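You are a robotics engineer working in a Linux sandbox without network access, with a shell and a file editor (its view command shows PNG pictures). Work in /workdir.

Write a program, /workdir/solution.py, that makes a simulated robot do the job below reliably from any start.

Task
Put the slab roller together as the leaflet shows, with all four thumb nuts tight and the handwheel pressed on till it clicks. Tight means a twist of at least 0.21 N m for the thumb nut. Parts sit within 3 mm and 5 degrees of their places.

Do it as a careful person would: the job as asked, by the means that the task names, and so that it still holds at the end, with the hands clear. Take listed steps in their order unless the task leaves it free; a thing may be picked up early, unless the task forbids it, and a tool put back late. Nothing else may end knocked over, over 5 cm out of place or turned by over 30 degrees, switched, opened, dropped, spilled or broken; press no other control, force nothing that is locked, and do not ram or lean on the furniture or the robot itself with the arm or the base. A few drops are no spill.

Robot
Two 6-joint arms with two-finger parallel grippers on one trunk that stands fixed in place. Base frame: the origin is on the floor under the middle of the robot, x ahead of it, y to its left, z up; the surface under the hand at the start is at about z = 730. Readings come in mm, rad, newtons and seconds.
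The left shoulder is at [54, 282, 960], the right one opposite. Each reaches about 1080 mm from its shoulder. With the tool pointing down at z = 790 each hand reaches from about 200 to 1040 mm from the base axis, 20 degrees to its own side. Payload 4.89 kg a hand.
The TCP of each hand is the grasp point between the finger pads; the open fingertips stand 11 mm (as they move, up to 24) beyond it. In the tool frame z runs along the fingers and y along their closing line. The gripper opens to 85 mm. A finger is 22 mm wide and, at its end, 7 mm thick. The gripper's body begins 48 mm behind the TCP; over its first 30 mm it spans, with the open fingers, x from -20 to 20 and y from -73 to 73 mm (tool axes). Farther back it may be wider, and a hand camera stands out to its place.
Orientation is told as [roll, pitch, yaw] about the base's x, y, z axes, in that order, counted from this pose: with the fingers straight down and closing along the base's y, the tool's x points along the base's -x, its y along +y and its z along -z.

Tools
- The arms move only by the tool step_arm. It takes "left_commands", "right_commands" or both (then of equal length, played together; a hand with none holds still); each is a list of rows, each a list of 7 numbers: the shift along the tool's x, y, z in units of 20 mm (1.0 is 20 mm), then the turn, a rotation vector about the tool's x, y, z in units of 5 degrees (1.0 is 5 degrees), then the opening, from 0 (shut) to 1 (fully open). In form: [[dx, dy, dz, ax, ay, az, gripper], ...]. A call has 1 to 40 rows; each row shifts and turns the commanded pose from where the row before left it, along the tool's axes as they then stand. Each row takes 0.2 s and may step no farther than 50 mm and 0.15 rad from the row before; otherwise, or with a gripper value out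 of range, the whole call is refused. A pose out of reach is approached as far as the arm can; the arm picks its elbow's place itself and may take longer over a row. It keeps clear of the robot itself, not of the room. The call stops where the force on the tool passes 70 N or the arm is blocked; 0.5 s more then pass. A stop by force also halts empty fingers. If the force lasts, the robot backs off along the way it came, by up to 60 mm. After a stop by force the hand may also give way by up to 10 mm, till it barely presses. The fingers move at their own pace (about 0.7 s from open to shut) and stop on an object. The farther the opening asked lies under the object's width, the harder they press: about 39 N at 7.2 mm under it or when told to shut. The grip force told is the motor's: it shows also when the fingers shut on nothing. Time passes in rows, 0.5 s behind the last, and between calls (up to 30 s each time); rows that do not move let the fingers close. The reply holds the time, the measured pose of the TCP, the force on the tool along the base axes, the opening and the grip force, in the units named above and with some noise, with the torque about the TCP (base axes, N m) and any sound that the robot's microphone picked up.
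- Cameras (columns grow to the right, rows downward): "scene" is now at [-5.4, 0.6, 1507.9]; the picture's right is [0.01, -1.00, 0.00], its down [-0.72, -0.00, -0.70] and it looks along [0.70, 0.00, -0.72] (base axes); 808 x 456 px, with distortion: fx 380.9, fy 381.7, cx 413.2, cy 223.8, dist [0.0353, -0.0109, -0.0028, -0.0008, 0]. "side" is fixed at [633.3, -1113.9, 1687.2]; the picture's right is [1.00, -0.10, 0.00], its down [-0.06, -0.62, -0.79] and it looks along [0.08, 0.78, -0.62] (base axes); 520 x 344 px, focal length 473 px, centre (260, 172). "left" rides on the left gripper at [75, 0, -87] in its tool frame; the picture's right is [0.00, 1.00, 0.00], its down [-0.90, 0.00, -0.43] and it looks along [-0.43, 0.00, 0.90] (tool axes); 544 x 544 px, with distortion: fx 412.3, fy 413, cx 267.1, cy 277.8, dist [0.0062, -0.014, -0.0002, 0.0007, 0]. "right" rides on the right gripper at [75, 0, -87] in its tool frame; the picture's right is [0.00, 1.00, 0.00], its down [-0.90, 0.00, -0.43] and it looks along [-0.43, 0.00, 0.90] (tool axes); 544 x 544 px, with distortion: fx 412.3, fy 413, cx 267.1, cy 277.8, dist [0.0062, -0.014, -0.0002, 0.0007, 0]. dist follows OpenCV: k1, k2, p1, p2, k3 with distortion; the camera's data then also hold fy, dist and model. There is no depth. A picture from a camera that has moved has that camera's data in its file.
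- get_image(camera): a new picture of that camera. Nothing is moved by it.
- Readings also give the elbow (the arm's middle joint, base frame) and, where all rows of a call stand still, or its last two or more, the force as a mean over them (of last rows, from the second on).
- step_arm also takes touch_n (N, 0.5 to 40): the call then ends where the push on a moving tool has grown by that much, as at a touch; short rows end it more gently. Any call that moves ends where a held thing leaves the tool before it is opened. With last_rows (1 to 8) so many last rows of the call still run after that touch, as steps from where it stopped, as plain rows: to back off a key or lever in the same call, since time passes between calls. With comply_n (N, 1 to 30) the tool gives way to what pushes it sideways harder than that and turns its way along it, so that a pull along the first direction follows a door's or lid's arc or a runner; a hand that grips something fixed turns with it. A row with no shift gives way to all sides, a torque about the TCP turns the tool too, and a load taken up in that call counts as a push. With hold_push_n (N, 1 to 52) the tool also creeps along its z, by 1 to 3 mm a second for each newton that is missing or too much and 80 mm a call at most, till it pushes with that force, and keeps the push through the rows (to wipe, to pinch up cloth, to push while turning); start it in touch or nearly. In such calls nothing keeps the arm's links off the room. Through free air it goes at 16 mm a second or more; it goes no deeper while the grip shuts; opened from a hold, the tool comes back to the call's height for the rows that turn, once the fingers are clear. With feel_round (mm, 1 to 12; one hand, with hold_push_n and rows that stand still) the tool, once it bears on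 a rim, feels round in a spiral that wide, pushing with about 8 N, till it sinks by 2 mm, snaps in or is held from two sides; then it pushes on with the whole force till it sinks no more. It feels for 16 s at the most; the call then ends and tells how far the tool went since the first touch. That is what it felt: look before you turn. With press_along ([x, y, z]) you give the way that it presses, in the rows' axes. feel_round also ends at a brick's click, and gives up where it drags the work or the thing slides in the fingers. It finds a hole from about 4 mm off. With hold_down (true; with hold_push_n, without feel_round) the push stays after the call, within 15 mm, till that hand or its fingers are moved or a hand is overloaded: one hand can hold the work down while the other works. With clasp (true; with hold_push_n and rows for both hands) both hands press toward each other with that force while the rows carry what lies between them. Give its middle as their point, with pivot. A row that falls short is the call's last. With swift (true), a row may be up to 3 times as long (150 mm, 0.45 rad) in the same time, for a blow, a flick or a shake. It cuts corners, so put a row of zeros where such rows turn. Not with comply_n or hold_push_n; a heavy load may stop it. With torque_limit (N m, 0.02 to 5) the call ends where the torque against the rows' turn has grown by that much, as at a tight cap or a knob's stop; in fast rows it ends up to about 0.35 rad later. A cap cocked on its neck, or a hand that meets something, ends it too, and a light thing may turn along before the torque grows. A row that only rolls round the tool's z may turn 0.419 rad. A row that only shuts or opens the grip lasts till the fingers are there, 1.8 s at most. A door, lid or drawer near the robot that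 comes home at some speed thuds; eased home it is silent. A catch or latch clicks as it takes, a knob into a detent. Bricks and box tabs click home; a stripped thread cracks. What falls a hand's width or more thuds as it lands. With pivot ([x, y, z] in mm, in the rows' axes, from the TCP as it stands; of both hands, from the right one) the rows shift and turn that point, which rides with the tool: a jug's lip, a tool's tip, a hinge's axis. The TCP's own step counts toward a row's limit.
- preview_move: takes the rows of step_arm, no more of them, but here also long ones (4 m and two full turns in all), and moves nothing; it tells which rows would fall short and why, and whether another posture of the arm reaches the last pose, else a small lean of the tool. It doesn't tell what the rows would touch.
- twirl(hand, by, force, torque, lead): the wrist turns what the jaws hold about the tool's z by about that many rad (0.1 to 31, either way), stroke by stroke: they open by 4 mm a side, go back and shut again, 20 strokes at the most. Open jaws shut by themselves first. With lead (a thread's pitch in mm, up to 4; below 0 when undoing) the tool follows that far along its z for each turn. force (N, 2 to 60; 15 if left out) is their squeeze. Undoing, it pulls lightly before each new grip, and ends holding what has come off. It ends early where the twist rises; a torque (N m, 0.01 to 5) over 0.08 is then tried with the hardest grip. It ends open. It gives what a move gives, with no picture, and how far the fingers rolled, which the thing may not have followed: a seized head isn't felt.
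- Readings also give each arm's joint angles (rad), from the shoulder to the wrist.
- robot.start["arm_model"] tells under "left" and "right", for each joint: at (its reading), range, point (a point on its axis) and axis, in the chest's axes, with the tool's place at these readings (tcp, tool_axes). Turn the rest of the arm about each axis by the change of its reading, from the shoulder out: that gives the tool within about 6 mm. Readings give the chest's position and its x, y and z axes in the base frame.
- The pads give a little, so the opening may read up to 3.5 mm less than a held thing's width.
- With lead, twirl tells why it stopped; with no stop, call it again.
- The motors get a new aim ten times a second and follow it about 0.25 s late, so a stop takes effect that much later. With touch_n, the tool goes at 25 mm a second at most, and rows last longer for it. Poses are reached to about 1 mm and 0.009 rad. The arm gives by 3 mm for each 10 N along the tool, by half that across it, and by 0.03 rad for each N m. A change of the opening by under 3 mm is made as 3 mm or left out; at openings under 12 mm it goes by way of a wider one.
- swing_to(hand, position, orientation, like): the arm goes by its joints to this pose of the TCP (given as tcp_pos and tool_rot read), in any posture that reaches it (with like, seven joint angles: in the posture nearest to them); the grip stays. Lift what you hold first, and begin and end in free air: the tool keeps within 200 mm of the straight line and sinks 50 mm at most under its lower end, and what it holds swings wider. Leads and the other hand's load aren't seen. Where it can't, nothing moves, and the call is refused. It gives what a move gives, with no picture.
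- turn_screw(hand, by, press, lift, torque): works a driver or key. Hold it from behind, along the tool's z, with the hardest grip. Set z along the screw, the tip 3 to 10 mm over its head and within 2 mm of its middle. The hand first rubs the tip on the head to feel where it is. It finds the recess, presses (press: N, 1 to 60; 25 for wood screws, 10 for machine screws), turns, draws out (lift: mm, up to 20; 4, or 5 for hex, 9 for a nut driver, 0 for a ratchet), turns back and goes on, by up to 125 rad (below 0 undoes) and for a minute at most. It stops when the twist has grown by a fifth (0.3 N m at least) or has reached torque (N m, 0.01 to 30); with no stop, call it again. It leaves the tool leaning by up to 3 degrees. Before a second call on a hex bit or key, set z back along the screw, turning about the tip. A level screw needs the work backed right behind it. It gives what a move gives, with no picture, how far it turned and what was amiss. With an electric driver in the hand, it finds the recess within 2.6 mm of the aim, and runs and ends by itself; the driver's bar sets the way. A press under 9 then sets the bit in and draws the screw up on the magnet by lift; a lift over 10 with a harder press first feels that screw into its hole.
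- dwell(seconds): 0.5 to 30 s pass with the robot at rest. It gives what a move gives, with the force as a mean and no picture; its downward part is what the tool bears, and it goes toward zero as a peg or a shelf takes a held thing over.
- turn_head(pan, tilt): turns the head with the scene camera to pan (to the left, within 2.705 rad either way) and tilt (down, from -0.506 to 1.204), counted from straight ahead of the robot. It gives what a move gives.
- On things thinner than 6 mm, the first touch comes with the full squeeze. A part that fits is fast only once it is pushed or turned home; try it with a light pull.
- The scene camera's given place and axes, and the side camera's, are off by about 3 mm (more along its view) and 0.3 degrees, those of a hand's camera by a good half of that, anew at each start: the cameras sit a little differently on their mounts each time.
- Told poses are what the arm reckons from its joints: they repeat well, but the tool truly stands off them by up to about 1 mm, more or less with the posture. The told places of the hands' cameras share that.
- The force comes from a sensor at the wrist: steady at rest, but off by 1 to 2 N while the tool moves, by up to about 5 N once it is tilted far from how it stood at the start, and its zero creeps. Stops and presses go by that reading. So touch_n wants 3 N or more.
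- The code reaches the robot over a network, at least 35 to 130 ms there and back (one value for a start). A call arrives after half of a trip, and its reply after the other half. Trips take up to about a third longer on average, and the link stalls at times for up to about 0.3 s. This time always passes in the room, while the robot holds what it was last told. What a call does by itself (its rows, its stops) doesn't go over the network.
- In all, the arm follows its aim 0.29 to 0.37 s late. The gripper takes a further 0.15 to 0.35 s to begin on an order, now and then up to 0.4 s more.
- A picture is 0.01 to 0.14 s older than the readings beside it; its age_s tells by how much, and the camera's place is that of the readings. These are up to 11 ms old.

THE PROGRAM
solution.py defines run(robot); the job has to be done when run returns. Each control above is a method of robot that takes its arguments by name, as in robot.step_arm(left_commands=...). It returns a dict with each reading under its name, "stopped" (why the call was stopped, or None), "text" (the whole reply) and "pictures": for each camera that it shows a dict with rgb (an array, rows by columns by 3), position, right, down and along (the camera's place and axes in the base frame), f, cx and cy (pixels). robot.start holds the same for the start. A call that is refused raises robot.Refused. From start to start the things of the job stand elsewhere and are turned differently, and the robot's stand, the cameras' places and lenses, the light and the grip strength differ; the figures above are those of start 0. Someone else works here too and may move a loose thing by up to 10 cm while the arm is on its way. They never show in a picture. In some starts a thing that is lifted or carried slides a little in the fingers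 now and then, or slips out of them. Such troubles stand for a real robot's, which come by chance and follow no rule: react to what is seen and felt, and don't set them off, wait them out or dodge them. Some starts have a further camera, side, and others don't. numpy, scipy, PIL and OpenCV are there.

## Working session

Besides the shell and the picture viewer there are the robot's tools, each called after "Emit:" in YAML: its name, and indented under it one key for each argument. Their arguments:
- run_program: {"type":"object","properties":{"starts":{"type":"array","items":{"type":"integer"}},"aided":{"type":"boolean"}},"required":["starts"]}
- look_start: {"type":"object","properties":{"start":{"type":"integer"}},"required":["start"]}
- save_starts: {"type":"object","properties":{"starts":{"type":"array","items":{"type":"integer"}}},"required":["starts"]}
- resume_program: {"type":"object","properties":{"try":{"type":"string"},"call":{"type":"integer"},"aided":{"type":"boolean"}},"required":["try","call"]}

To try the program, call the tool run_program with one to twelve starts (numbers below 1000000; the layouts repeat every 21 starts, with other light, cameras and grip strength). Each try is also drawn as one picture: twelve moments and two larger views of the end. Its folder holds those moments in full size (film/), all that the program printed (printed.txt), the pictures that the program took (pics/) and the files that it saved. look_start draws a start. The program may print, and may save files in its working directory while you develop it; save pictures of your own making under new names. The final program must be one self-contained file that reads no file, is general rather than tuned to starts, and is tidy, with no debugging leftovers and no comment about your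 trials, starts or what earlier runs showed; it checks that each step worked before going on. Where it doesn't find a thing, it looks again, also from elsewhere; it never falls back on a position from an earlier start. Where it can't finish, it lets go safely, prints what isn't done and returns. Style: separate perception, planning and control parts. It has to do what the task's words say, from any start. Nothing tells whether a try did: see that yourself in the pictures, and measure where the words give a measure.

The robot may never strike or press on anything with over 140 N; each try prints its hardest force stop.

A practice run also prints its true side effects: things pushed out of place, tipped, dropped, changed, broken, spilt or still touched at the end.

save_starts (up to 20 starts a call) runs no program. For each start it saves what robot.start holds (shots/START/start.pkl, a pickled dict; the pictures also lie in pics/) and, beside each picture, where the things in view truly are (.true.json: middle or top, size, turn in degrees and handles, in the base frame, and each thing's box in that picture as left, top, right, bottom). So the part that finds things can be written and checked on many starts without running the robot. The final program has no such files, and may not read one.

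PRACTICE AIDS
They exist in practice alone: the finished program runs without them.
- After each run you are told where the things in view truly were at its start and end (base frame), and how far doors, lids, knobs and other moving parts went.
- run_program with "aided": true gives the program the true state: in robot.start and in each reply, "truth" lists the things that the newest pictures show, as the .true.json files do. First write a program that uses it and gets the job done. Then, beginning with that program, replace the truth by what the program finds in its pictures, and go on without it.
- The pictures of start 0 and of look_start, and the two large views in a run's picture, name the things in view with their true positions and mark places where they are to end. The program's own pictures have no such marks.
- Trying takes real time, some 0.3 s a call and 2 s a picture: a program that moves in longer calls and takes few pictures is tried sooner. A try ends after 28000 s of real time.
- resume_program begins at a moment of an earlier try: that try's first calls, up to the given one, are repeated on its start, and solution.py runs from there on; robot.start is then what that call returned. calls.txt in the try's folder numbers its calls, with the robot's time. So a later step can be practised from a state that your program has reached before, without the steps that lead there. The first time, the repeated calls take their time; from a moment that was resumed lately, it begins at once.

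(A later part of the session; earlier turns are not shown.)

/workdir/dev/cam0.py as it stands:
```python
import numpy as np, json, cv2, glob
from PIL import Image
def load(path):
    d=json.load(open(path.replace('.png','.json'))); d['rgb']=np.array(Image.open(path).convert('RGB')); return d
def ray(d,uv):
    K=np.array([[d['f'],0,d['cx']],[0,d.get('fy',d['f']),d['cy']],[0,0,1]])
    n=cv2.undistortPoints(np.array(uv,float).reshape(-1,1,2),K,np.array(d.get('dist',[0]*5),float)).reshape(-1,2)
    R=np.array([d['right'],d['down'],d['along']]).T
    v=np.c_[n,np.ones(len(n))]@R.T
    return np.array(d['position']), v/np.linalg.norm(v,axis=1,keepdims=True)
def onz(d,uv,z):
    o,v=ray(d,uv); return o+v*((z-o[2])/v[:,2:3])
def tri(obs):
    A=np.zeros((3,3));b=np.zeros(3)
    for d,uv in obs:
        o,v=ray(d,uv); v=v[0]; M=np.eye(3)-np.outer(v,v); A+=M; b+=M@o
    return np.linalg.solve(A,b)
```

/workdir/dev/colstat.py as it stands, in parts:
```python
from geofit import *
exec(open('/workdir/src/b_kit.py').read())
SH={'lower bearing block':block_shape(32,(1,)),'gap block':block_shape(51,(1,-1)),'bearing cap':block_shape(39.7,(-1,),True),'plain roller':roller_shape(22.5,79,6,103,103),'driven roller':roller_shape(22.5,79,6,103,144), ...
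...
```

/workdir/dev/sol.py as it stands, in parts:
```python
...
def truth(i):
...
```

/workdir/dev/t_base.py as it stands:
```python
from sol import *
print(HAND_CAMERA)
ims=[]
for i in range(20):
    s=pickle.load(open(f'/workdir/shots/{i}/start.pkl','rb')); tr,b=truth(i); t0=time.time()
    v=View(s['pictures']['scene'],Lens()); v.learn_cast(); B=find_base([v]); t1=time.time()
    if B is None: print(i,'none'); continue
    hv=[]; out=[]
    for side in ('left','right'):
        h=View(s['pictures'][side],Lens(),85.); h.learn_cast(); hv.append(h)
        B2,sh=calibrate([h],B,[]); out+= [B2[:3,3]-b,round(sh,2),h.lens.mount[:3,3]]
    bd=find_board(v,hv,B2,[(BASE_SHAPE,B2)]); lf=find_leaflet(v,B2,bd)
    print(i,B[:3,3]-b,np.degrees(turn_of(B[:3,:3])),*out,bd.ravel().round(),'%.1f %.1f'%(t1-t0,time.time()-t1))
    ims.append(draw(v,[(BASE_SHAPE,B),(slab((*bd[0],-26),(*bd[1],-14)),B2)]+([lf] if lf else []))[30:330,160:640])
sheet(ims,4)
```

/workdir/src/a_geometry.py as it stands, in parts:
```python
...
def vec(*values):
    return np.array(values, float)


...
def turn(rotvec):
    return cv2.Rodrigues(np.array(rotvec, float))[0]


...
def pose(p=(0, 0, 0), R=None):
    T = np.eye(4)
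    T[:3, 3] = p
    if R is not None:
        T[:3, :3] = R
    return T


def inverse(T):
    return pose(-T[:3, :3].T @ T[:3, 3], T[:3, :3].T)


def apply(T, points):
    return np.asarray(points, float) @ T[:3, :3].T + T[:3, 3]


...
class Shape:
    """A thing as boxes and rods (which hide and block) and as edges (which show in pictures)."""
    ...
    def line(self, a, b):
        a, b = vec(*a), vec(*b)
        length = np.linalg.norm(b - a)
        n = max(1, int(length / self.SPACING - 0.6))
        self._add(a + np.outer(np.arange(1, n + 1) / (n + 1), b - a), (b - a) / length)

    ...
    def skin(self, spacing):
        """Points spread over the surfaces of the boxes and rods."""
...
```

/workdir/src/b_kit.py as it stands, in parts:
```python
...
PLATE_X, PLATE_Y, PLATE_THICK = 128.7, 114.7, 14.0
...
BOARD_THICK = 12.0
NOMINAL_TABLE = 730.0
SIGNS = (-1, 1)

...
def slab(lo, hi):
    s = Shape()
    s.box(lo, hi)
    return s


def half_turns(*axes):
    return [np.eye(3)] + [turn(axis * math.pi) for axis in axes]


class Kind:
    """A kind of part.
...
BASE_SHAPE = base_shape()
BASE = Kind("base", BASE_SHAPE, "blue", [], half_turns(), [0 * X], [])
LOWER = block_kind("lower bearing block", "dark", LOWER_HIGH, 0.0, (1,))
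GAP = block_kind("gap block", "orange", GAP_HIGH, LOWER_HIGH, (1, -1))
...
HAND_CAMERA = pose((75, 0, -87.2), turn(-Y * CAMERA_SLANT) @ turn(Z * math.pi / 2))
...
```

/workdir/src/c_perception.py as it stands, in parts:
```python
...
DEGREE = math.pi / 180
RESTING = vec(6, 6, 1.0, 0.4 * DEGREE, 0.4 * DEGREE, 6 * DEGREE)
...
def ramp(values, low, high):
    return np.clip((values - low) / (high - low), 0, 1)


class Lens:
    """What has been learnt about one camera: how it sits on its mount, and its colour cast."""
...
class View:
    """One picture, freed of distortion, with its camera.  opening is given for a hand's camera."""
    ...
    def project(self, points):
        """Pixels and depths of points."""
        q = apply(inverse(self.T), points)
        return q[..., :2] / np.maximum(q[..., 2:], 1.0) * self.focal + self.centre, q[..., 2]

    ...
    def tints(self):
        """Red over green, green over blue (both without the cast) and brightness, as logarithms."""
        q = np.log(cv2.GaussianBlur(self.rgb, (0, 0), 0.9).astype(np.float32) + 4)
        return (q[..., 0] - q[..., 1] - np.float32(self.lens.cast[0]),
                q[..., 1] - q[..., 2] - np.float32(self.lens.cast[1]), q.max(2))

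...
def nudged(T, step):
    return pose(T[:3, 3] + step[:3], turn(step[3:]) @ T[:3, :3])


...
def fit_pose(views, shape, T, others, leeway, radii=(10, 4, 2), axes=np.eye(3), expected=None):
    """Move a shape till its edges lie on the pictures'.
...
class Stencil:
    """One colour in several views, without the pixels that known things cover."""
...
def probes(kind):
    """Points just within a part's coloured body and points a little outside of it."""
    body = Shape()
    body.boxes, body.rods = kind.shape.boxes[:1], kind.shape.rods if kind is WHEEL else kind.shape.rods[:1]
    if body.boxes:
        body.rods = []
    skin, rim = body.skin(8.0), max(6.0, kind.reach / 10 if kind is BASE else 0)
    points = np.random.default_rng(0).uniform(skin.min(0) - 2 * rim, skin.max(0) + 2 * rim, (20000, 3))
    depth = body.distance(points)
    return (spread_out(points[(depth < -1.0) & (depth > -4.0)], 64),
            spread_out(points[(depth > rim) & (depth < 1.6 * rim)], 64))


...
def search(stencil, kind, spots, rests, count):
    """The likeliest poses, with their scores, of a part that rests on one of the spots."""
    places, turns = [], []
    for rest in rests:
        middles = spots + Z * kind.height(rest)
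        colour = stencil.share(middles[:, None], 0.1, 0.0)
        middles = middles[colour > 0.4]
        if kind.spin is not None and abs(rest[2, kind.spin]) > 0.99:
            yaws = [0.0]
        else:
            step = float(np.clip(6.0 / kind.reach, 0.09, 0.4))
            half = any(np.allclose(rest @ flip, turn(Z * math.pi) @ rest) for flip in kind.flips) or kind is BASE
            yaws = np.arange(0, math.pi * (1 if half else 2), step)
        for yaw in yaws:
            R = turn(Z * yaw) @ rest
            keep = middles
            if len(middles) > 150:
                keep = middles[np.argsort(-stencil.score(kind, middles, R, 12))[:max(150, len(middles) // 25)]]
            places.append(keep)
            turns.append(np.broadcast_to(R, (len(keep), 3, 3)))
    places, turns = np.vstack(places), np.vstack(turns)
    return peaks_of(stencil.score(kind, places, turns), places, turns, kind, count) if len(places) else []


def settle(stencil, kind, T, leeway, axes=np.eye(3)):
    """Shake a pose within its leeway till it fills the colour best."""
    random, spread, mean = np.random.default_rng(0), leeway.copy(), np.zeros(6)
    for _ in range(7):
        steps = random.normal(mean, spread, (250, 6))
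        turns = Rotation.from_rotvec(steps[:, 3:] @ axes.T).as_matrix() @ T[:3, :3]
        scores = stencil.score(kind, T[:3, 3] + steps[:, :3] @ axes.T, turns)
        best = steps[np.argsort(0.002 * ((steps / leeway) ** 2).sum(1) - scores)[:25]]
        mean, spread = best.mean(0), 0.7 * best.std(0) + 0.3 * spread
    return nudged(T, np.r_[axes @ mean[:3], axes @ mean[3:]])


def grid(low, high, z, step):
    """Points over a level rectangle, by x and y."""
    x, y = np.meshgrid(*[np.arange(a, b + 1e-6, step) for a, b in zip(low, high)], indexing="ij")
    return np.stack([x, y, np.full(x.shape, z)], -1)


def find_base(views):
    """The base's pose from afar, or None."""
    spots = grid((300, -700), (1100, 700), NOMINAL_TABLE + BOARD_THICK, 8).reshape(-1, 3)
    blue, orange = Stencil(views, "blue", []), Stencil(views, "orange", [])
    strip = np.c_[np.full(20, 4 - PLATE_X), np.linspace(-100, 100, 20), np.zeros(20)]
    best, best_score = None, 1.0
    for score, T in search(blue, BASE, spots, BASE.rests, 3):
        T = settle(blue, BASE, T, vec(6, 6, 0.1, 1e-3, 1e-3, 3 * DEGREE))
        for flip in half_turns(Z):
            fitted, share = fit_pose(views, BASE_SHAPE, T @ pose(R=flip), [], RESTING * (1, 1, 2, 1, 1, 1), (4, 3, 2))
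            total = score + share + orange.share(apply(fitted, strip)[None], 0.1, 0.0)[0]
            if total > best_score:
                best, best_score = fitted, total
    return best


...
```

View /tmp/m.png

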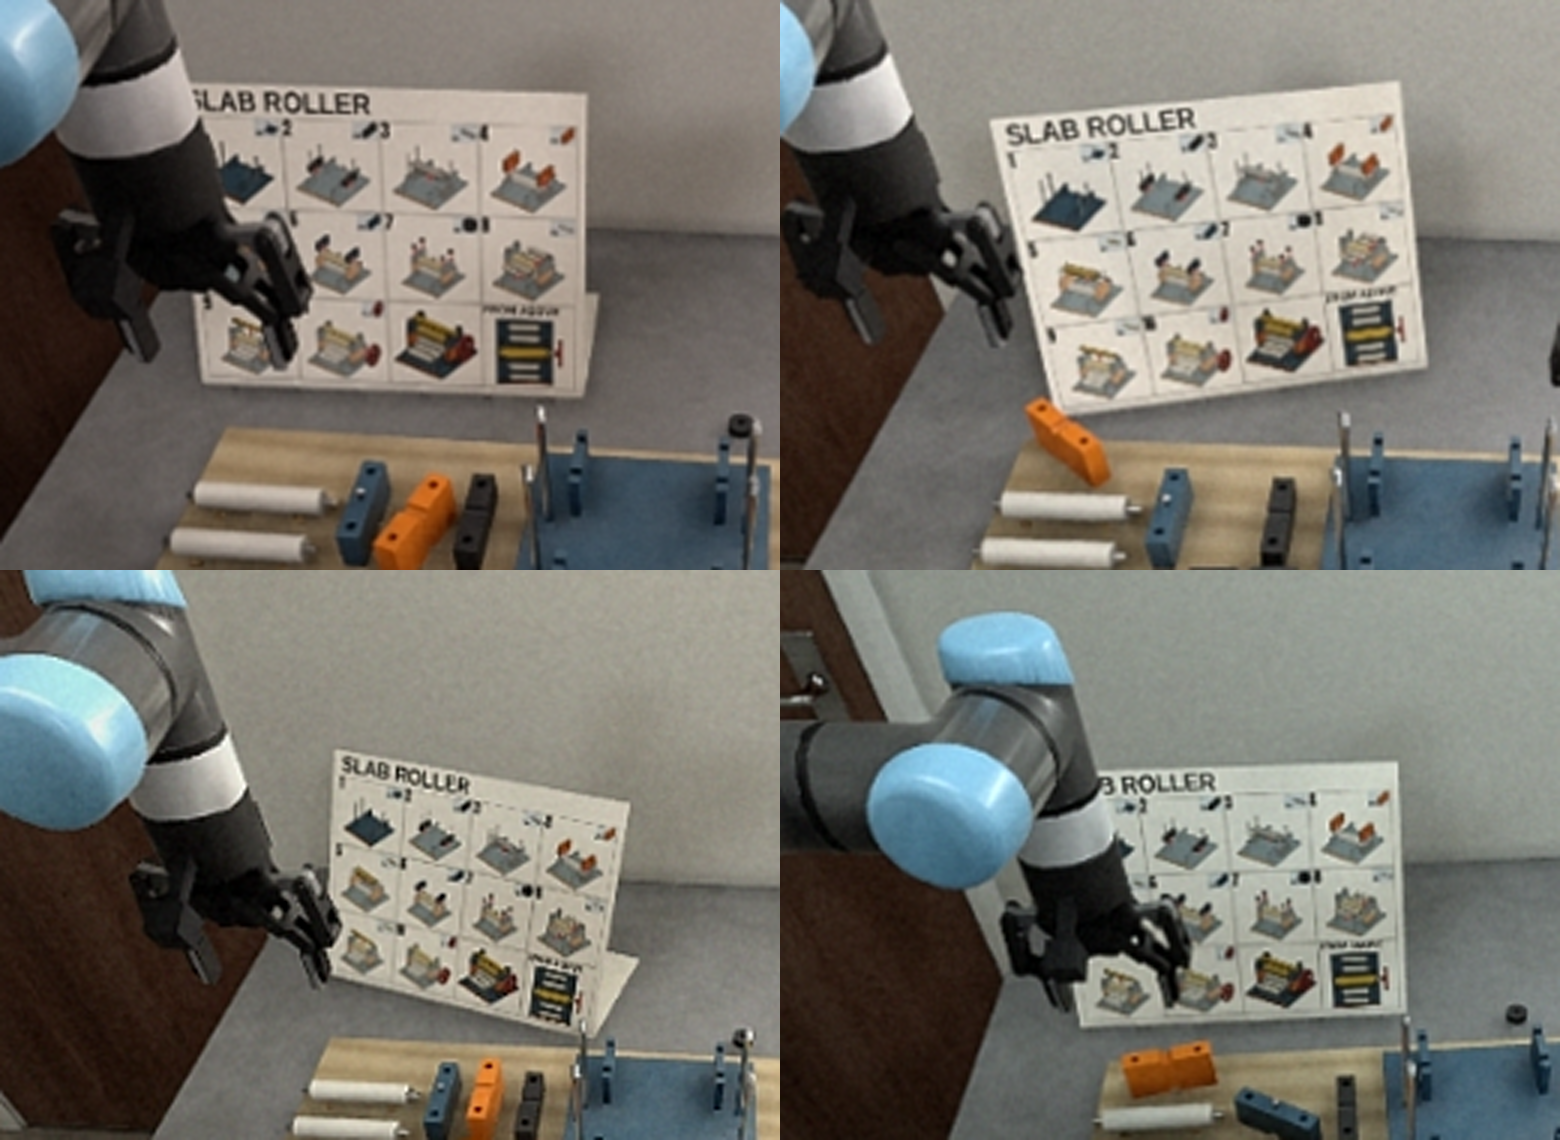

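```bash
cd /workdir/dev; cat > t_leaf2.py <<'E'
from sol import *
from scipy.optimize import least_squares
for i,c,o in ((9,[(991,119),(1399,82),(1428,366),(1056,418)],(780,0)),(7,[(335,750),(629,802),(595,1040),(327,980)],(0,570))):
    s=pickle.load(open(f'/workdir/shots/{i}/start.pkl','rb'))
    v=View(s['pictures']['scene'],Lens()); uv=(np.array(c,float)-o+0.5)/3-0.5+(200,30)
    def f(p):
        T=pose((p[0],p[1],730),turn(Z*p[2])@turn(Y*p[3])); W,H=p[4]/2,p[5]
        return (v.project(apply(T,[(0,W,H),(0,-W,H),(0,-W,0),(0,W,0)]))[0]-uv).ravel()
    r=least_squares(f,[900,300,0,0.3,400,300]); print(r.x,np.degrees(r.x[2:4]),r.fun)
E
python3 t_leaf2.py
```

```text
[914.82 244.25   0.25   0.55 423.49 304.2 ] [14.48 31.75] [-0.06  0.35 -0.14 -0.34  0.17  0.39  0.05 -0.41]
[894.99 323.38  -0.26   0.53 417.69 305.25] [-15.07  30.26] [-0.14  0.48  0.19 -0.43 -0.2   0.3   0.15 -0.34]
```

```bash
cd /workdir; python3 - <<'E'
p='src/c_perception.py'; s=open(p).read()
i=s.index('def find_base(views):')
s=s[:i]+'''def disc(radius):
    return cv2.getStructuringElement(cv2.MORPH_ELLIPSE, (2 * radius + 1,) * 2)


def find_base(views):
    """The base's pose from afar, or None."""
    cells = grid((250, -700), (1150, 700), NOMINAL_TABLE + BOARD_THICK + PLATE_THICK, 3)
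    blue = (Stencil(views, "blue", []).share(cells[:, :, None], 0.1, 0.0) > 0.45).astype(np.uint8)
    blue = cv2.morphologyEx(cv2.morphologyEx(blue, cv2.MORPH_CLOSE, disc(4)), cv2.MORPH_OPEN, disc(15))
    count, labels = cv2.connectedComponents(blue)
    orange = Stencil(views, "orange", [])
    strip = np.c_[np.full(20, 3 - PLATE_X), np.linspace(-100, 100, 20), np.zeros(20)]
    best, best_score = None, 0.9
    for label in range(1, count):
        middle, size, angle = cv2.minAreaRect(cells[labels == label][:, :2].astype(np.float32))
        if abs(size[0] + size[1] - 2 * (PLATE_X + PLATE_Y)) > 70:
            continue
        for quarter in range(4):
            T = pose((*middle, cells[0, 0, 2]), turn(Z * (angle * DEGREE + quarter * math.pi / 2)))
            T, share = fit_pose(views, BASE_SHAPE, T, [], RESTING * (1, 1, 2, 0.5, 0.5, 0.5), (4, 3, 2))
            score = share + orange.share(apply(T, strip)[None], 0.1, 0.0)[0]
            if score > best_score:
                best, best_score = T, score
    return best


def find_board(overview, views, base, others):
    """The corners of the wooden board's top in the base's frame: (low x, low y), (high x, high y)."""
    cells = grid((-260, -620), (260, 620), -PLATE_THICK, 4)
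    wood = Stencil([overview], "tan", []).share(apply(base, cells)[:, :, None], 0.1, 0.0) > 0.45
    wood = cv2.morphologyEx(wood.astype(np.uint8), cv2.MORPH_OPEN, disc(1))
    wood[(np.abs(cells[..., 0]) < PLATE_X + 20) & (np.abs(cells[..., 1]) < PLATE_Y + 20)] = 1
    wood = cv2.morphologyEx(wood, cv2.MORPH_CLOSE, np.ones((1, 31), np.uint8))
    labels = cv2.connectedComponents(wood, connectivity=4)[1]
    wood = labels == labels[len(labels) // 2, labels.shape[1] // 2]
    corners = np.zeros((2, 2))
    for axis, along in enumerate((cells[:, 0, 0], cells[0, :, 1])):
        counts = wood.sum(1 - axis)
        corners[:, axis] = along[np.flatnonzero(counts > 0.35 * counts.max())[[0, -1]]]
    for end, axis in itertools.product(range(2), range(2)):
        ends = np.c_[corners, [-PLATE_THICK] * 2]
        ends[:, axis] = corners[end, axis]
        side = Shape()
        side.line(*ends)
        leeway = np.where(np.arange(6) == axis, 6.0, 1e-4)
        T, share = fit_pose(views, side, base, others, leeway, (10, 4, 2), base[:3, :3])
        if share > 0.4:
            corners[end, axis] += (inverse(base) @ T)[axis, 3]
    return corners


def find_leaflet(overview, base, board):
    """The pose of the leaflet that stands behind the board, or None: a busy card with a light rim."""
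    bright = overview.tints()[2]
    busy = ramp(cv2.GaussianBlur(np.abs(bright - cv2.GaussianBlur(bright, (0, 0), 2.5)), (0, 0), 2.5), 0.03, 0.08)
    wide, high = LEAFLET_WIDE / 2, LEAFLET_HIGH

    def rim(out):
        along = np.linspace(0.1, 0.9, 8)[:, None]
        corners = np.array([(0, -wide - out, -out), (0, wide + out, -out), (0, wide + out, high + out),
                            (0, -wide - out, high + out)])
        return np.vstack([a + (b - a) * along for a, b in zip(corners, np.roll(corners, 1, 0))])

    def read(image, points, places, turns):
        uv = overview.project(places[:, None] + points @ np.swapaxes(turns, -1, -2))[0]
        uv = np.clip(uv + 0.5, 0, overview.size - 1).astype(np.int32)
        return image[uv[..., 1], uv[..., 0]]

    def roughly(*poses):
        return (read(busy, rim(-30), *poses) - read(busy, rim(45), *poses)).mean(1)

    def exactly(*poses):
        step = read(bright, rim(-5), *poses) - read(bright, rim(8), *poses)
        return roughly(*poses) + 4 * np.clip(step, -0.1, 0.2).mean(1)

    spots = apply(base, grid((board[1, 0], board[0, 1] + 100), board[1] + (320, 100), -PLATE_THICK - BOARD_THICK, 16))
    spots, options = spots.reshape(-1, 3), []
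    for yaw in np.arange(-42, 43, 6) * DEGREE:
        R = base[:3, :3] @ turn(Z * yaw) @ turn(Y * LEAFLET_LEAN)
        scores = roughly(spots, R)
        options.append((scores.max(), pose(spots[scores.argmax()], R)))
    options = [shake(exactly, T, vec(10, 10, 0.01, 1e-4, 1e-4, 3 * DEGREE))
               for _, T in sorted(options, key=lambda option: -option[0])[:3]]
    score, T = max(options, key=lambda option: option[0])
    return T if score > 0.6 else None
'''
s=s.replace('''def settle(stencil, kind, T, leeway, axes=np.eye(3)):
    """Shake a pose within its leeway till it fills the colour best."""
''','''def shake(score, T, leeway, axes=np.eye(3)):
    """The best score of the poses within a leeway, and that pose."""
''').replace('''        scores = stencil.score(kind, T[:3, 3] + steps[:, :3] @ axes.T, turns)
''','''        scores = score(T[:3, 3] + steps[:, :3] @ axes.T, turns)
''').replace('''    return nudged(T, np.r_[axes @ mean[:3], axes @ mean[3:]])
''','''    return np.median(scores), nudged(T, np.r_[axes @ mean[:3], axes @ mean[3:]])
''').replace(' or kind is BASE','').replace('body.skin(8.0), max(6.0, kind.reach / 10 if kind is BASE else 0)','body.skin(8.0), 6.0')
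open(p,'w').write(s)
p='src/b_kit.py'; s=open(p).read()
s=s.replace('NOMINAL_TABLE = 730.0\n','LEAFLET_WIDE, LEAFLET_HIGH, LEAFLET_LEAN = 420.0, 305.0, math.radians(31)\nNOMINAL_TABLE = 730.0\n')
s=s.replace('BASE = Kind("base", BASE_SHAPE, "blue", [], half_turns(), [0 * X], [])\n','LEAFLET_SHAPE = slab((0, -LEAFLET_WIDE / 2, 0), (4, LEAFLET_WIDE / 2, LEAFLET_HIGH))\n')
open(p,'w').write(s)
p='dev/t_base.py'; s=open(p).read()
s=s.replace('([lf] if lf else [])','([(LEAFLET_SHAPE,lf)] if lf is not None else [])').replace('print(HAND_CAMERA)\n','')
open(p,'w').write(s)
E
cd dev; python3 t_base.py
```

```text
0 [5.1  0.56 0.82] [ 0.04 -0.14  0.05] [-0.28 -0.89  0.13] 0.94 [-1.83  0.6  -3.87] [0.38 0.37 0.39] 0.92 [ 0.65 -1.67  0.62] [-195. -426.  153.  450.] 0.4 0.5
1 [ 2.02 -1.05  1.57] [-0.13 -0.04 -0.16] [-1.88  0.43 -0.06] 0.95 [ 0.36  0.03 -1.93] [ 0.54 -0.02 -0.3 ] 0.89 [ 1.34  1.77 -1.45] [-197. -427.  156.  452.] 0.3 0.5
2 [-1.66  1.62  2.76] [ 0.09 -0.09  0.02] [-0.96 -0.78  0.09] 0.95 [ 1.66 -0.11 -1.12] [-4.12 -3.75  1.45] 0.61 [-0.62 -0.17 -0.21] [-200. -424.  158.  452.] 0.3 0.5
3 [5.17 1.14 2.47] [ 0.26 -0.33  0.05] [ 1.48 -0.99  0.13] 0.96 [ 1.26 -1.12  1.09] [ 0.76 -0.51 -1.44] 0.91 [0.85 0.68 1.68] [-195. -428.  154.  452.] 0.4 0.5
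4 [-5.29  9.45  1.44] [0.24 0.17 0.22] [-6.94  5.82 10.28] 0.48 [-1.5  -0.86 -1.66] [-11.9   -2.96   6.95] 0.54 [-0.8  -0.38 -0.46] [-196. -408.  159.  460.] 0.4 0.8
5 [-1.63  7.16  0.14] [0.42 0.   0.14] [ 0.07  0.19 -0.33] 0.96 [-0.74 -1.18  5.22] [-1.27  1.39  0.4 ] 0.83 [-0.88  0.4  -1.26] [-205. -416.  153.  448.] 0.4 0.6
6 [ 7.07 -3.06  3.7 ] [ 0.22 -0.02 -0.14] [ 0.02 -0.02 -1.41] 0.99 [-0.26  2.2   1.48] [ 0.08 -0.61  0.18] 0.85 [ 0.32 -0.96  1.72] [-195. -426.  163.  452.] 0.4 0.7
7 [ 0.74 11.58 -1.81] [0.22 0.14 0.24] [-8.19  6.    2.68] 0.61 [-1.78 -0.92  0.67] [-0.22  1.3   0.14] 0.87 [ 1.24 -0.51 -0.86] [-197. -408.  153.  450.] 0.4 0.5
8 [-6.8   6.49 -1.96] [0.19 0.27 0.51] [-13.08   7.91  -1.39] 0.89 [-0.36 -1.56  2.76] [ 0.02 -0.93 -1.13] 0.94 [-0.47  0.88 -2.09] [-206. -412.  154.  454.] 0.4 0.5
9 [ 1.18  1.17 -0.41] [0.19 0.08 0.28] [ 1.88  8.24 -1.47] 0.93 [ 0.34 -0.74 -3.96] [-1.42  1.13 -0.3 ] 0.88 [0.55 1.68 2.48] [-200. -424.  155.  451.] 0.4 0.6
10 [ 1.32  2.13 -0.27] [ 0.14  0.02 -0.08] [ 0.44 -0.69  1.44] 0.97 [ 0.49 -1.57  2.72] [-0.16  1.29 -0.45] 0.86 [ 0.46  2.2  -0.05] [-196. -427.  154.  449.] 0.3 0.7
11 [ 8.52 -0.92  3.33] [ 0.09 -0.14 -0.37] [0.52 0.32 0.59] 0.97 [ 0.57 -0.1  -2.1 ] [ 0.05  0.74 -0.26] 0.86 [ 0.2  -1.05 -0.08] [-194. -427.  154.  451.] 0.5 0.8
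12 [ 6.26 12.29 -0.76] [0.16 0.05 0.47] [0.8  0.11 0.12] 0.93 [ 0.64  0.67 -0.68] [-8.71 11.58  3.16] 0.39 [ 1.23  0.09 -2.62] [-196. -424.  148.  412.] 0.5 0.7
13 [5.67 0.01 3.77] [ 0.15 -0.2   0.22] [10.46  2.86  4.16] 0.84 [-0.37  0.37 -2.65] [ 0.21 -0.06  0.05] 0.94 [-1.2   2.04  0.5 ] [-194. -427.  153.  451.] 0.5 0.7
14 [ 6.93  6.87 -0.15] [-0.04 -0.1   0.09] [-2.36  3.76 -2.3 ] 0.62 [0.06 1.06 2.4 ] [ 1.13 -0.91  2.02] 0.89 [ 0.98  0.27 -4.16] [-196. -424.  154.  450.] 0.5 0.6
15 [1.15 2.6  1.94] [ 0.19 -0.04  0.28] [-12.17  10.94   2.53] 0.87 [ 0.61 -1.39  1.25] [-0.65  1.64 -0.39] 0.92 [-1.34  0.65  1.42] [-200. -427.  154.  450.] 0.5 0.8
16 [ 2.97 -0.   -2.47] [0.23 0.09 0.21] [-0.09  0.01 -0.16] 0.93 [ 0.1  -1.87 -0.88] [-0.53  0.09 -0.3 ] 0.84 [ 1.58  1.15 -2.88] [-195. -427.  153.  451.] 0.5 0.8
17 [-3.33  1.62  1.1 ] [0.16 0.   0.08] [ 1.1   0.31 -0.41] 0.95 [ 0.21 -2.08  0.13] [-1.33  0.91  0.33] 0.94 [-0.4  -0.82 -4.97] [-204. -427.  153.  450.] 0.5 0.8
18 [ 1.77 -2.82 -1.77] [0.05 0.13 0.35] [-0.38  0.04  0.21] 0.95 [ 0.96 -0.32  1.85] [-0.19 -0.6  -0.66] 0.84 [ 0.38  1.7  -1.86] [-195. -428.  153.  440.] 0.5 0.8
19 [2.35 3.77 3.59] [ 0.2  -0.17 -0.06] [-0.93  8.24  2.67] 0.91 [-1.29 -0.43 -1.33] [-0.6   1.26 -0.64] 0.89 [ 0.35 -0.6   0.6 ] [-195. -427.  154.  453.] 0.5 0.7
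```

View /tmp/m.png

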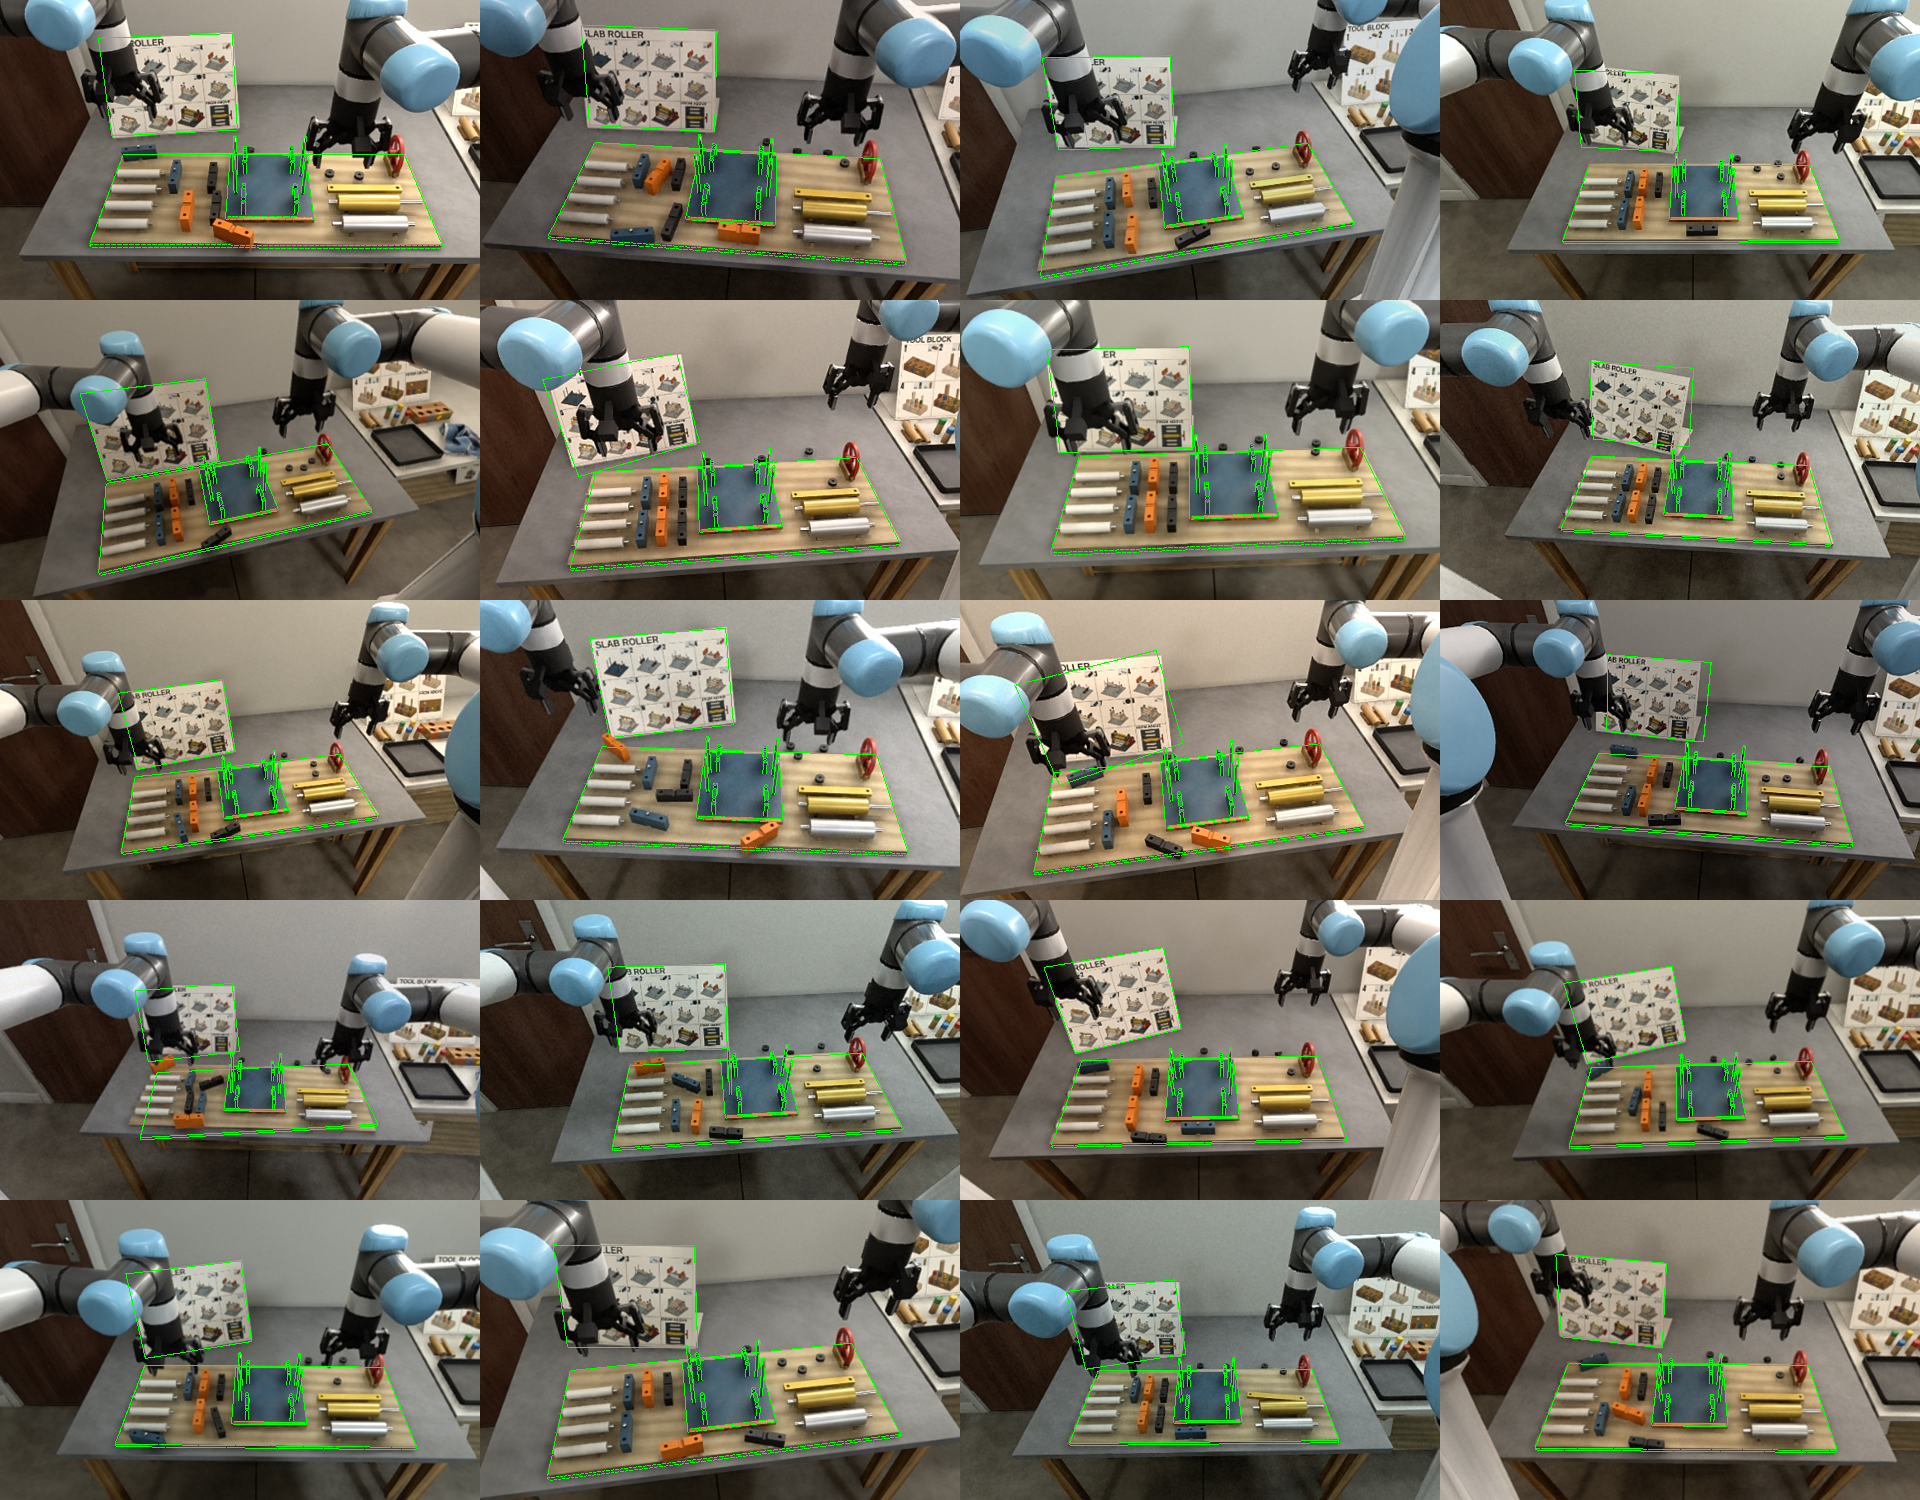

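```bash
cd /workdir/dev; cat exp_lib.py; python3 - <<'E'
from sol import *
for i in (0,4):
    s=pickle.load(open(f'/workdir/shots/{i}/start.pkl','rb'))
    print({k:v for k,v in s.items() if k not in('pictures','arm_model','text')})
print(json.dumps(s['arm_model'],default=lambda a:np.round(a,3).tolist()))
tr,b=truth(1)
for k,T,t in tr: print(k.name,(T[:3,3]-b).round(1),t['size'],t['yaw'],t['tilt'])
E
```

```text
import pickle
LOG=open('log.txt','w')
def log(*a): print(*a,file=LOG,flush=True)
np.set_printoptions(precision=2,suppress=True,linewidth=200)
def tip(o): return math.sqrt(57**2-(o/2-5.5)**2)-32.4
class Arm:
    def __init__(s,robot,side):
        s.robot,s.side=robot,side; s.read(robot.start); s.aim=s.tcp.copy(); s.grip=1.0 if s.opening>80 else (0 if robot.start[side+'_gripper_force']>10 else s.opening/85); s.n=0
    def read(s,r):
        s.r=r; s.tcp=pose(r[s.side+'_tcp_pos'],Rotation.from_euler('xyz',r[s.side+'_tool_rot']).as_matrix()@TOOL_DOWN)
        s.F=vec(*r[s.side+'_wrist_force']); s.M=vec(*r[s.side+'_torque']); s.opening=r[s.side+'_opening']
    def show(s,tag):
        r=s.r; extra=[l for l in r['text'].split('\n') if not l.startswith(('left','right','t:','chest','head pan'))]
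        log(tag,r['t'],s.side,s.tcp[:3,3],r[s.side+'_tool_rot'],'err',s.tcp[:3,3]-s.aim[:3,3],'F',s.F,'M',s.M,'o',s.opening,r[s.side+'_gripper_force'],extra)
    def move(s,*goals,step=40,tag='move',still=0,**kw):
        rows=[]; A=s.aim
        for B in goals:
            d=B[:3,3]-A[:3,3]; w=turn_of(A[:3,:3].T@B[:3,:3]); n=int(max(1,math.ceil(np.linalg.norm(d)/step),math.ceil(np.linalg.norm(w)/0.14)))
            for i in range(n): rows.append([float(v) for v in (*((A[:3,:3]@turn(w*i/n)).T@d/n/20),*(np.degrees(w/n)/5),s.grip)])
            A=B
        rows+=[[0,0,0,0,0,0,s.grip]]*still
        s.aim=A
        while rows:
            s.read(s.robot.step_arm(**{s.side+'_commands':rows[:40]},**kw)); rows=rows[40:]
            if s.r['stopped']: break
        s.show(tag)
        if s.r['stopped'] or 'hold_push_n' in kw or 'comply_n' in kw: s.aim=s.tcp.copy()
        return s.r['stopped']
    def jaws(s,o): s.grip=o/85; s.move(s.aim,tag='jaws')
    def pic(s):
        r=s.robot.get_image(camera=s.side); s.n+=1; pickle.dump(r,open(f'{s.side}{s.n:03d}.pkl','wb')); log('pic',s.side,s.n)
    def call(s,name,**kw):
        s.read(getattr(s.robot,name)(**kw)); s.show(name); s.aim=s.tcp.copy()
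B=vec(658.2,62.6,756)
def pick(A,x,y,ztip,yaw,w,op,lean=0):
    T=tool_pose((x,y,ztip+tip(w)),yaw,lean); A.grip=op/85
    A.move(pose((*A.aim[:2,3],1000),A.aim[:3,:3]),pose((x,y,1000),T[:3,:3]),shifted(T,Z*50)); A.pic()
    A.move(T,step=5,touch_n=8); A.jaws(0); A.pic(); A.move(shifted(T,Z*30),step=10); A.move(pose((x,y,1000),T[:3,:3]))
    return T
{'stopped': None, 't': 0.0, 'left_tcp_pos': [652.2, 259.7, 1059.3], 'left_tool_rot': [0.0, 0.0, 0.0], 'left_wrist_force': [0.0, 0.0, 0.0], 'left_torque': [0.0, 0.0, 0.0], 'left_opening': 85.1, 'left_gripper_force': 0.0, 'left_joint angles': [0.044, 0.269, 0.0, 1.478, 1.747, 1.571, 0.044], 'left_elbow': [171.9, 407.9, 1370.0], 'right_tcp_pos': [535.8, -163.3, 1034.7], 'right_tool_rot': [-0.001, 0.0, 0.0], 'right_wrist_force': [0.0, 0.0, 0.0], 'right_torque': [0.0, 0.0, 0.0], 'right_opening': 85.1, 'right_gripper_force': 0.0, 'right_joint angles': [0.244, 0.11, 0.0, 1.733, 1.843, 1.573, 0.244], 'right_elbow': [103.1, -402.1, 1382.2], 'chest position': [0.0, -0.2, 960.0], 'chest axes': [[1.0, 0.0, 0.0], [0.0, 1.0, 0.0], [0.0, 0.0, 1.0]], 'head pan, tilt': [0.007, 0.799]}
{'stopped': None, 't': 0.0, 'left_tcp_pos': [616.0, 77.7, 993.6], 'left_tool_rot': [0.0, 0.0, 0.0], 'left_wrist_force': [0.0, 0.0, 0.0], 'left_torque': [0.0, 0.0, 0.0], 'left_opening': 85.2, 'left_gripper_force': 0.1, 'left_joint angles': [0.346, 0.398, 0.0, 1.473, 1.871, 1.571, 0.346], 'left_elbow': [213.0, 358.1, 1352.1], 'right_tcp_pos': [529.4, -287.2, 1072.1], 'right_tool_rot': [0.0, 0.0, 0.0], 'right_wrist_force': [0.0, 0.0, 0.0], 'right_torque': [0.0, 0.0, 0.0], 'right_opening': 85.2, 'right_gripper_force': 0.1, 'right_joint angles': [-0.003, -0.038, 0.0, 1.791, 1.752, 1.571, -0.003], 'right_elbow': [43.0, -412.9, 1385.1], 'chest position': [0.0, -0.1, 960.0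], 'chest axes': [[1.0, 0.0, 0.0], [0.0, 1.0, 0.0], [0.0, 0.0, 1.0]], 'head pan, tilt': [-0.253, 0.859]}
{"left": {"at": [0.34505, 0.39811, 0.0, 1.47358, 1.87152, 1.5708, 0.34505], "range": [[-2.96706, 2.96706], [-1.65806, 1.95477], [0.0, 0.0], [0.03491, 2.86234], [-1.15192, 4.76475], [-2.96706, 2.96706], [-3.05433, 3.05433]], "point": [[60.0, 420.0, 0.0], [13.3, 290.1, 0.0], [13.3, 290.1, 0.0], [212.7, 357.7, 391.8], [565.0, 231.1, 275.6], [522.1, 111.5, 275.6], [616.2, 77.7, 175.5]], "axis": [[0.0, 0.0, -1.0], [0.3382, 0.9411, 0.0], [0.0, 0.0, 0.0], [0.3382, 0.9411, 0.0], [-0.3382, -0.9411, 0.0], [0.9411, -0.3382, -0.0003], [0.0002, -0.0001, 1.0]], "slides": [false, false, false, false, false, false, false], "tcp": [616.1, 77.7, 33.5], "tool_axes": [[-1.0, -0.0001, 0.0002], [-0.0001, 1.0, 0.0001], [-0.0002, 0.0001, -1.0]]}, "right": {"at": [-0.00279, -0.03892, 0.0, 1.79071, 1.75196, 1.5708, -0.00262], "range": [[-2.96706, 2.96706], [-1.65806, 1.95477], [0.0, 0.0], [0.03491, 2.86234], [-1.15192, 4.76475], [-2.96706, 2.96706], [-3.05433, 3.05433]], "point": [[60.0, -420.0, 0.0], [60.4, -282.0, 0.0], [60.4, -282.0, 0.0], [43.5, -413.0, 424.7], [429.1, -414.0, 354.1], [429.4, -287.0, 354.1], [529.4, -287.3, 254.1]], "axis": [[0.0, 0.0, 1.0], [0.0027, 1.0, 0.0], [0.0, 0.0, 0.0], [0.0027, 1.0, 0.0], [-0.0027, -1.0, 0.0], [-1.0, 0.0027, -0.0002], [0.0002, 0.0, -1.0]], "slides": [false, false, false, false, false, false, false], "tcp": [529.5, -287.3, 112.1], "tool_axes": [[-1.0, 0.0, -0.0002], [0.0, 1.0, 0.0], [0.0002, 0.0, -1.0]]}}
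lower bearing block [-140.   145.3    2. ] [22.0, 100.0, 32.0] 82.0 0
lower bearing block [ 25.  160.3   2. ] [22.0, 100.0, 32.0] -90.0 0
gap block [-168.   -25.7   11.5] [22.0, 100.0, 51.0] 176.0 0
gap block [  3.  210.3  11.5] [22.0, 100.0, 51.0] 72.0 0
bearing cap [-194.   231.3    6. ] [22.0, 100.0, 51.0] -170.0 0
bearing cap [ 25.  266.3   6. ] [22.0, 100.0, 51.0] -90.0 0
plain roller [-149.  -259.7    8. ] [45.0, 45.0, 208.0] 180.0 90
driven roller [ -74.  -260.2    8. ] [45.0, 45.0, 249.0] 180.0 90
feed roller [-144.   374.3   -1. ] [26.0, 26.0, 148.0] 180.0 90
feed roller [-82.  374.3  -1. ] [26.0, 26.0, 148.0] 180.0 90
feed roller [-20.  374.3  -1. ] [26.0, 26.0, 148.0] 180.0 90
feed roller [ 42.  374.3  -1. ] [26.0, 26.0, 148.0] 180.0 90
guard bar [  -8.  -267.7   -8. ] [206.0, 24.0, 12.0] -90.0 0
thumb nut [202.  -84.7 -18. ] [28.0, 28.0, 16.0] 121.0 0
thumb nut [ 115.  -312.7   -6. ] [28.0, 28.0, 16.0] 50.0 0
thumb nut [ 166.  -177.7  -15. ] [28.0, 28.0, 16.0] 134.0 24
```

```bash
cd /workdir; head -c 5000 runs/006_start1/log.txt; ls runs/006_start1 | head -50; tail -5 runs/006_start1/calls.txt | cut -c1-300
```

```text
move 2.1 right [ 448.7 -399.8 1050.6] [0.004, -0.002, 0.002] err [-1.3  0.2  0.6] F [-0.6  1.3  0.2] M [-0.18 -0.07 -0.02] o 85.2 0.0 []
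move 5.2 left [682.7 222.2 832.2] [0.0, 0.005, 0.0] err [-0.4  -0.5  -0.13] F [0.3 0.2 0.1] M [-0.03  0.05 -0.02] o 36.3 0.2 []
pic left 1
move 6.6 left [683.1 223.  828.5] [-0.003, 0.003, 0.0] err [ 0.    0.3  46.17] F [ 1.   1.2 -0.6] M [-0.03  0.09  0.05] o 36.3 0.0 ["stopped in row 3 (left hand): the force on the tool changed by as much as was asked; the commanded pose now lies on the row's line, as far along as the tool got"]
jaws 7.9 left [683.  223.  828.7] [-0.003, 0.003, 0.0] err [-0.1  0.   0.2] F [ 0.6  0.1 -0.3] M [-0.01  0.09 -0.02] o 0.0 32.9 []
pic left 2
move 9.2 left [683.1 222.5 813. ] [0.005, -0.003, 0.0] err [ 0.   -0.2   0.67] F [ 0.  -0.8  0.4] M [0.11 0.   0.  ] o 0.0 33.3 []
move 10.9 left [ 681.9  222.2 1000.3] [0.005, -0.003, 0.0] err [-1.2 -0.5  0.3] F [ 0.6 -0.4 -0.7] M [ 0.06  0.09 -0.02] o 0.0 33.1 []
move 13.2 left [656.9 -30.7 940.1] [0.005, -0.002, 0.0] err [-1.3  -1.3  -0.23] F [-0.7  0.   0.4] M [ 0.   -0.08 -0.01] o 0.0 32.8 []
pic left 3
enter 16.1 left [657.1 -30.3 919.2] [0.005, -0.002, 0.0] err [-1.1  -0.9  -1.13] F [-0.1 -1.  -0.1] M [ 0.14 -0.01  0.01] o 0.0 32.8 []
rest 17.4 left [657.1 -30.3 919.2] [0.005, -0.002, 0.0] err [-1.1  -0.9  -1.13] F [-0.1 -0.8  0.1] M [ 0.12 -0.02  0.02] o 0.0 32.9 []
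down 23.1 left [657.6 -30.  811.3] [0.0, -0.01, 0.0] err [-0.6  -0.6  16.97] F [-0.3 -0.7  1.3] M [ 0.1  -0.09  0.  ] o 0.0 33.3 ["stopped in row 26 (left hand): the force on the tool changed by as much as was asked; the commanded pose now lies on the row's line, as far along as the tool got"]
pic left 4
jaws 24.6 left [657.7 -30.1 811.6] [0.0, -0.002, 0.0] err [ 0.1 -0.1  0.3] F [-0.2 -0.2  0.2] M [ 0.02 -0.03  0.  ] o 34.1 0.0 []
pic left 5
move 27.4 left [658.6 -30.2 999.6] [0.0, -0.002, 0.0] err [ 1.  -0.2 -0.4] F [-0.2 -0.2 -0.4] M [ 0.03 -0.01 -0.01] o 34.1 0.0 []
move 30.7 left [517.9 208.1 834. ] [-0.002, 0.008, -0.14] err [-0.1   0.35  1.67] F [ 0.1 -0.5  0.3] M [0.07 0.03 0.  ] o 36.9 0.0 []
pic left 6
move 33.5 left [517.9 207.8 784. ] [-0.002, 0.007, -0.14] err [-0.1   0.05  1.67] F [-0.3 -1.  -0.2] M [ 0.15 -0.04  0.  ] o 36.9 0.1 []
jaws 34.9 left [517.9 207.8 784.1] [-0.002, 0.007, -0.14] err [-0.1   0.05  1.77] F [-0.7 -0.9  0. ] M [ 0.09 -0.09  0.01] o 22.0 43.7 []
pic left 7
move 36.3 left [518.7 208.  814.5] [-0.002, 0.007, -0.14] err [0.7  0.25 2.17] F [-0.2 -1.1 -1.5] M [ 0.15 -0.02 -0.01] o 22.0 43.6 []
move 38.0 left [ 519.2  208.2 1001.6] [-0.002, 0.007, -0.14] err [1.2  0.45 1.6 ] F [ 0.5 -0.5 -1.6] M [ 0.05  0.06 -0.03] o 22.0 43.6 []
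move 39.8 left [659.4 155.8 940.7] [0.0, 0.005, -0.002] err [1.2  0.   0.37] F [ 0.4 -0.9 -0.6] M [0.12 0.07 0.02] o 22.0 43.9 []
pic left 8
enter 42.6 left [659.  155.8 920.9] [0.0, 0.005, -0.002] err [0.8  0.   0.57] F [-0.1 -0.5 -1.1] M [0.06 0.   0.02] o 22.0 43.3 []
rest 44.0 left [659.  155.8 920.8] [0.0, 0.007, -0.002] err [0.8  0.   0.47] F [ 0.  -0.3 -0.7] M [0.03 0.03 0.01] o 22.0 43.5 []
down 45.2 left [659.  155.8 920.8] [0.0, 0.007, -0.002] err [  0.8    0.   126.47] F [ 0.5 -0.7 -0.6] M [0.06 0.06 0.02] o 22.0 43.2 ["stopped in row 3 (left hand): the force on the tool changed by as much as was asked; the commanded pose now lies on the row's line, as far along as the tool got"]
pic left 9
jaws 46.6 left [659.  155.8 920.8] [0.0, 0.007, -0.002] err [0. 0. 0.] F [ 0.  -0.3 -0.5] M [0.03 0.   0.01] o 34.4 0.0 []
pic left 10
move 48.3 left [ 659.2  155.9 1000.2] [0.0, 0.005, -0.002] err [0.2 0.1 0.2] F [ 0.3 -0.6 -0.8] M [ 0.08  0.04 -0.01] o 34.4 0.0 []
move 50.8 left [ 449.1  398.7 1049.7] [0.0, -0.002, -0.004] err [-0.9 -1.3 -0.3] F [ 0.6 -0.8  0. ] M [0.13 0.06 0.01] o 34.4 0.1 []
move 55.3 right [ 507.8 -196.8  822.5] [0.002, -0.002, 1.574] err [-1.5   0.2  -0.01] F [ 0.2 -0.1 -0.6] M [0.02 0.02 0.01] o 62.3 0.1 []
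pic right 1
move 58.1 right [ 508.3 -196.8  772.6] [0.0, -0.002, 1.574] err [-1.    0.2   0.09] F [ 0.7 -0.2  0.1] M [0.04 0.09 0.01] o 62.3 0.0 []
jaws 60.1 right [ 508.3 -196.7  772.9] [0.0, -0.003, 1.574] err [-1.    0.3   0.39] F [ 0.2 -0.6  0.3] M [-0.03  0.   -0.02] o 45.0 43.0 []
pic right 2
move 61.5 right [ 508.8 -197.   802.8] [0.0, -0.002, 1.574] err [-0.5   0.    0.29] F [ 0.3 -0.5 -3.8] M [ 0.08  0.03 -0.02] o 45.0 43.2 []
move 63.2 right [ 508.  -197.2  999.5] [0.002, -0.002, 1.574] err [-1.3 -0.2 -0.5] F [ 0.9 -0.1 -4.3] M [0.03 0.11 0.  ] o 45.0 43.0 []
move 66.6 right [656.9  63.3 836.2] [0.0, -0.002, 1.574] err [-1.3   0.7   0.19] F [-0.7 -0.4 -3.5] M [ 0.05 -0.11  0.01] o 45.0 43.6 ['heard: thud']
pic right 3
seat 70.4 right [657.5  63.6 794.4] [-0.002, -0.016, 1.574] err [-0.7   1.    1.39] F [-0.4  0.8  1. ] M [ 0.36 -0.01  0.02] o 45.0 42.9 []
jaws 72.2 right [657.4  63.7 794.6] [0.0, -0.016, 1.574] err [-0.8   1.1   1.59] F [ 0.  -0.1  0.3] M [ 0.03 -0.01  0.  ] o 55.5 0.0 []
pic right 4
move 75.2 right [656.8  63.1 999.6] [-0.002, 0.calls.txt
film
film.png
left001.pkl
left002.pkl
left003.pkl
left004.pkl
left005.pkl
left006.pkl
left007.pkl
left008.pkl
left009.pkl
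left010.pkl
left011.pkl
left012.pkl
left013.pkl
left014.pkl
left015.pkl
left016.pkl
left017.pkl
left018.pkl
left019.pkl
left020.pkl
left021.pkl
left022.pkl
left023.pkl
left024.pkl
left025.pkl
left026.pkl
left027.pkl
left028.pkl
left029.pkl
left030.pkl
log.txt
pics
printed.txt
right001.pkl
right002.pkl
right003.pkl
right004.pkl
right005.pkl
right006.pkl
right007.pkl
right008.pkl
solution.py
126 219.7 s get_image
127 221.0 s step_arm
128 221.1 s get_image
129 223.0 s step_arm
130 225.6 s step_arm
```

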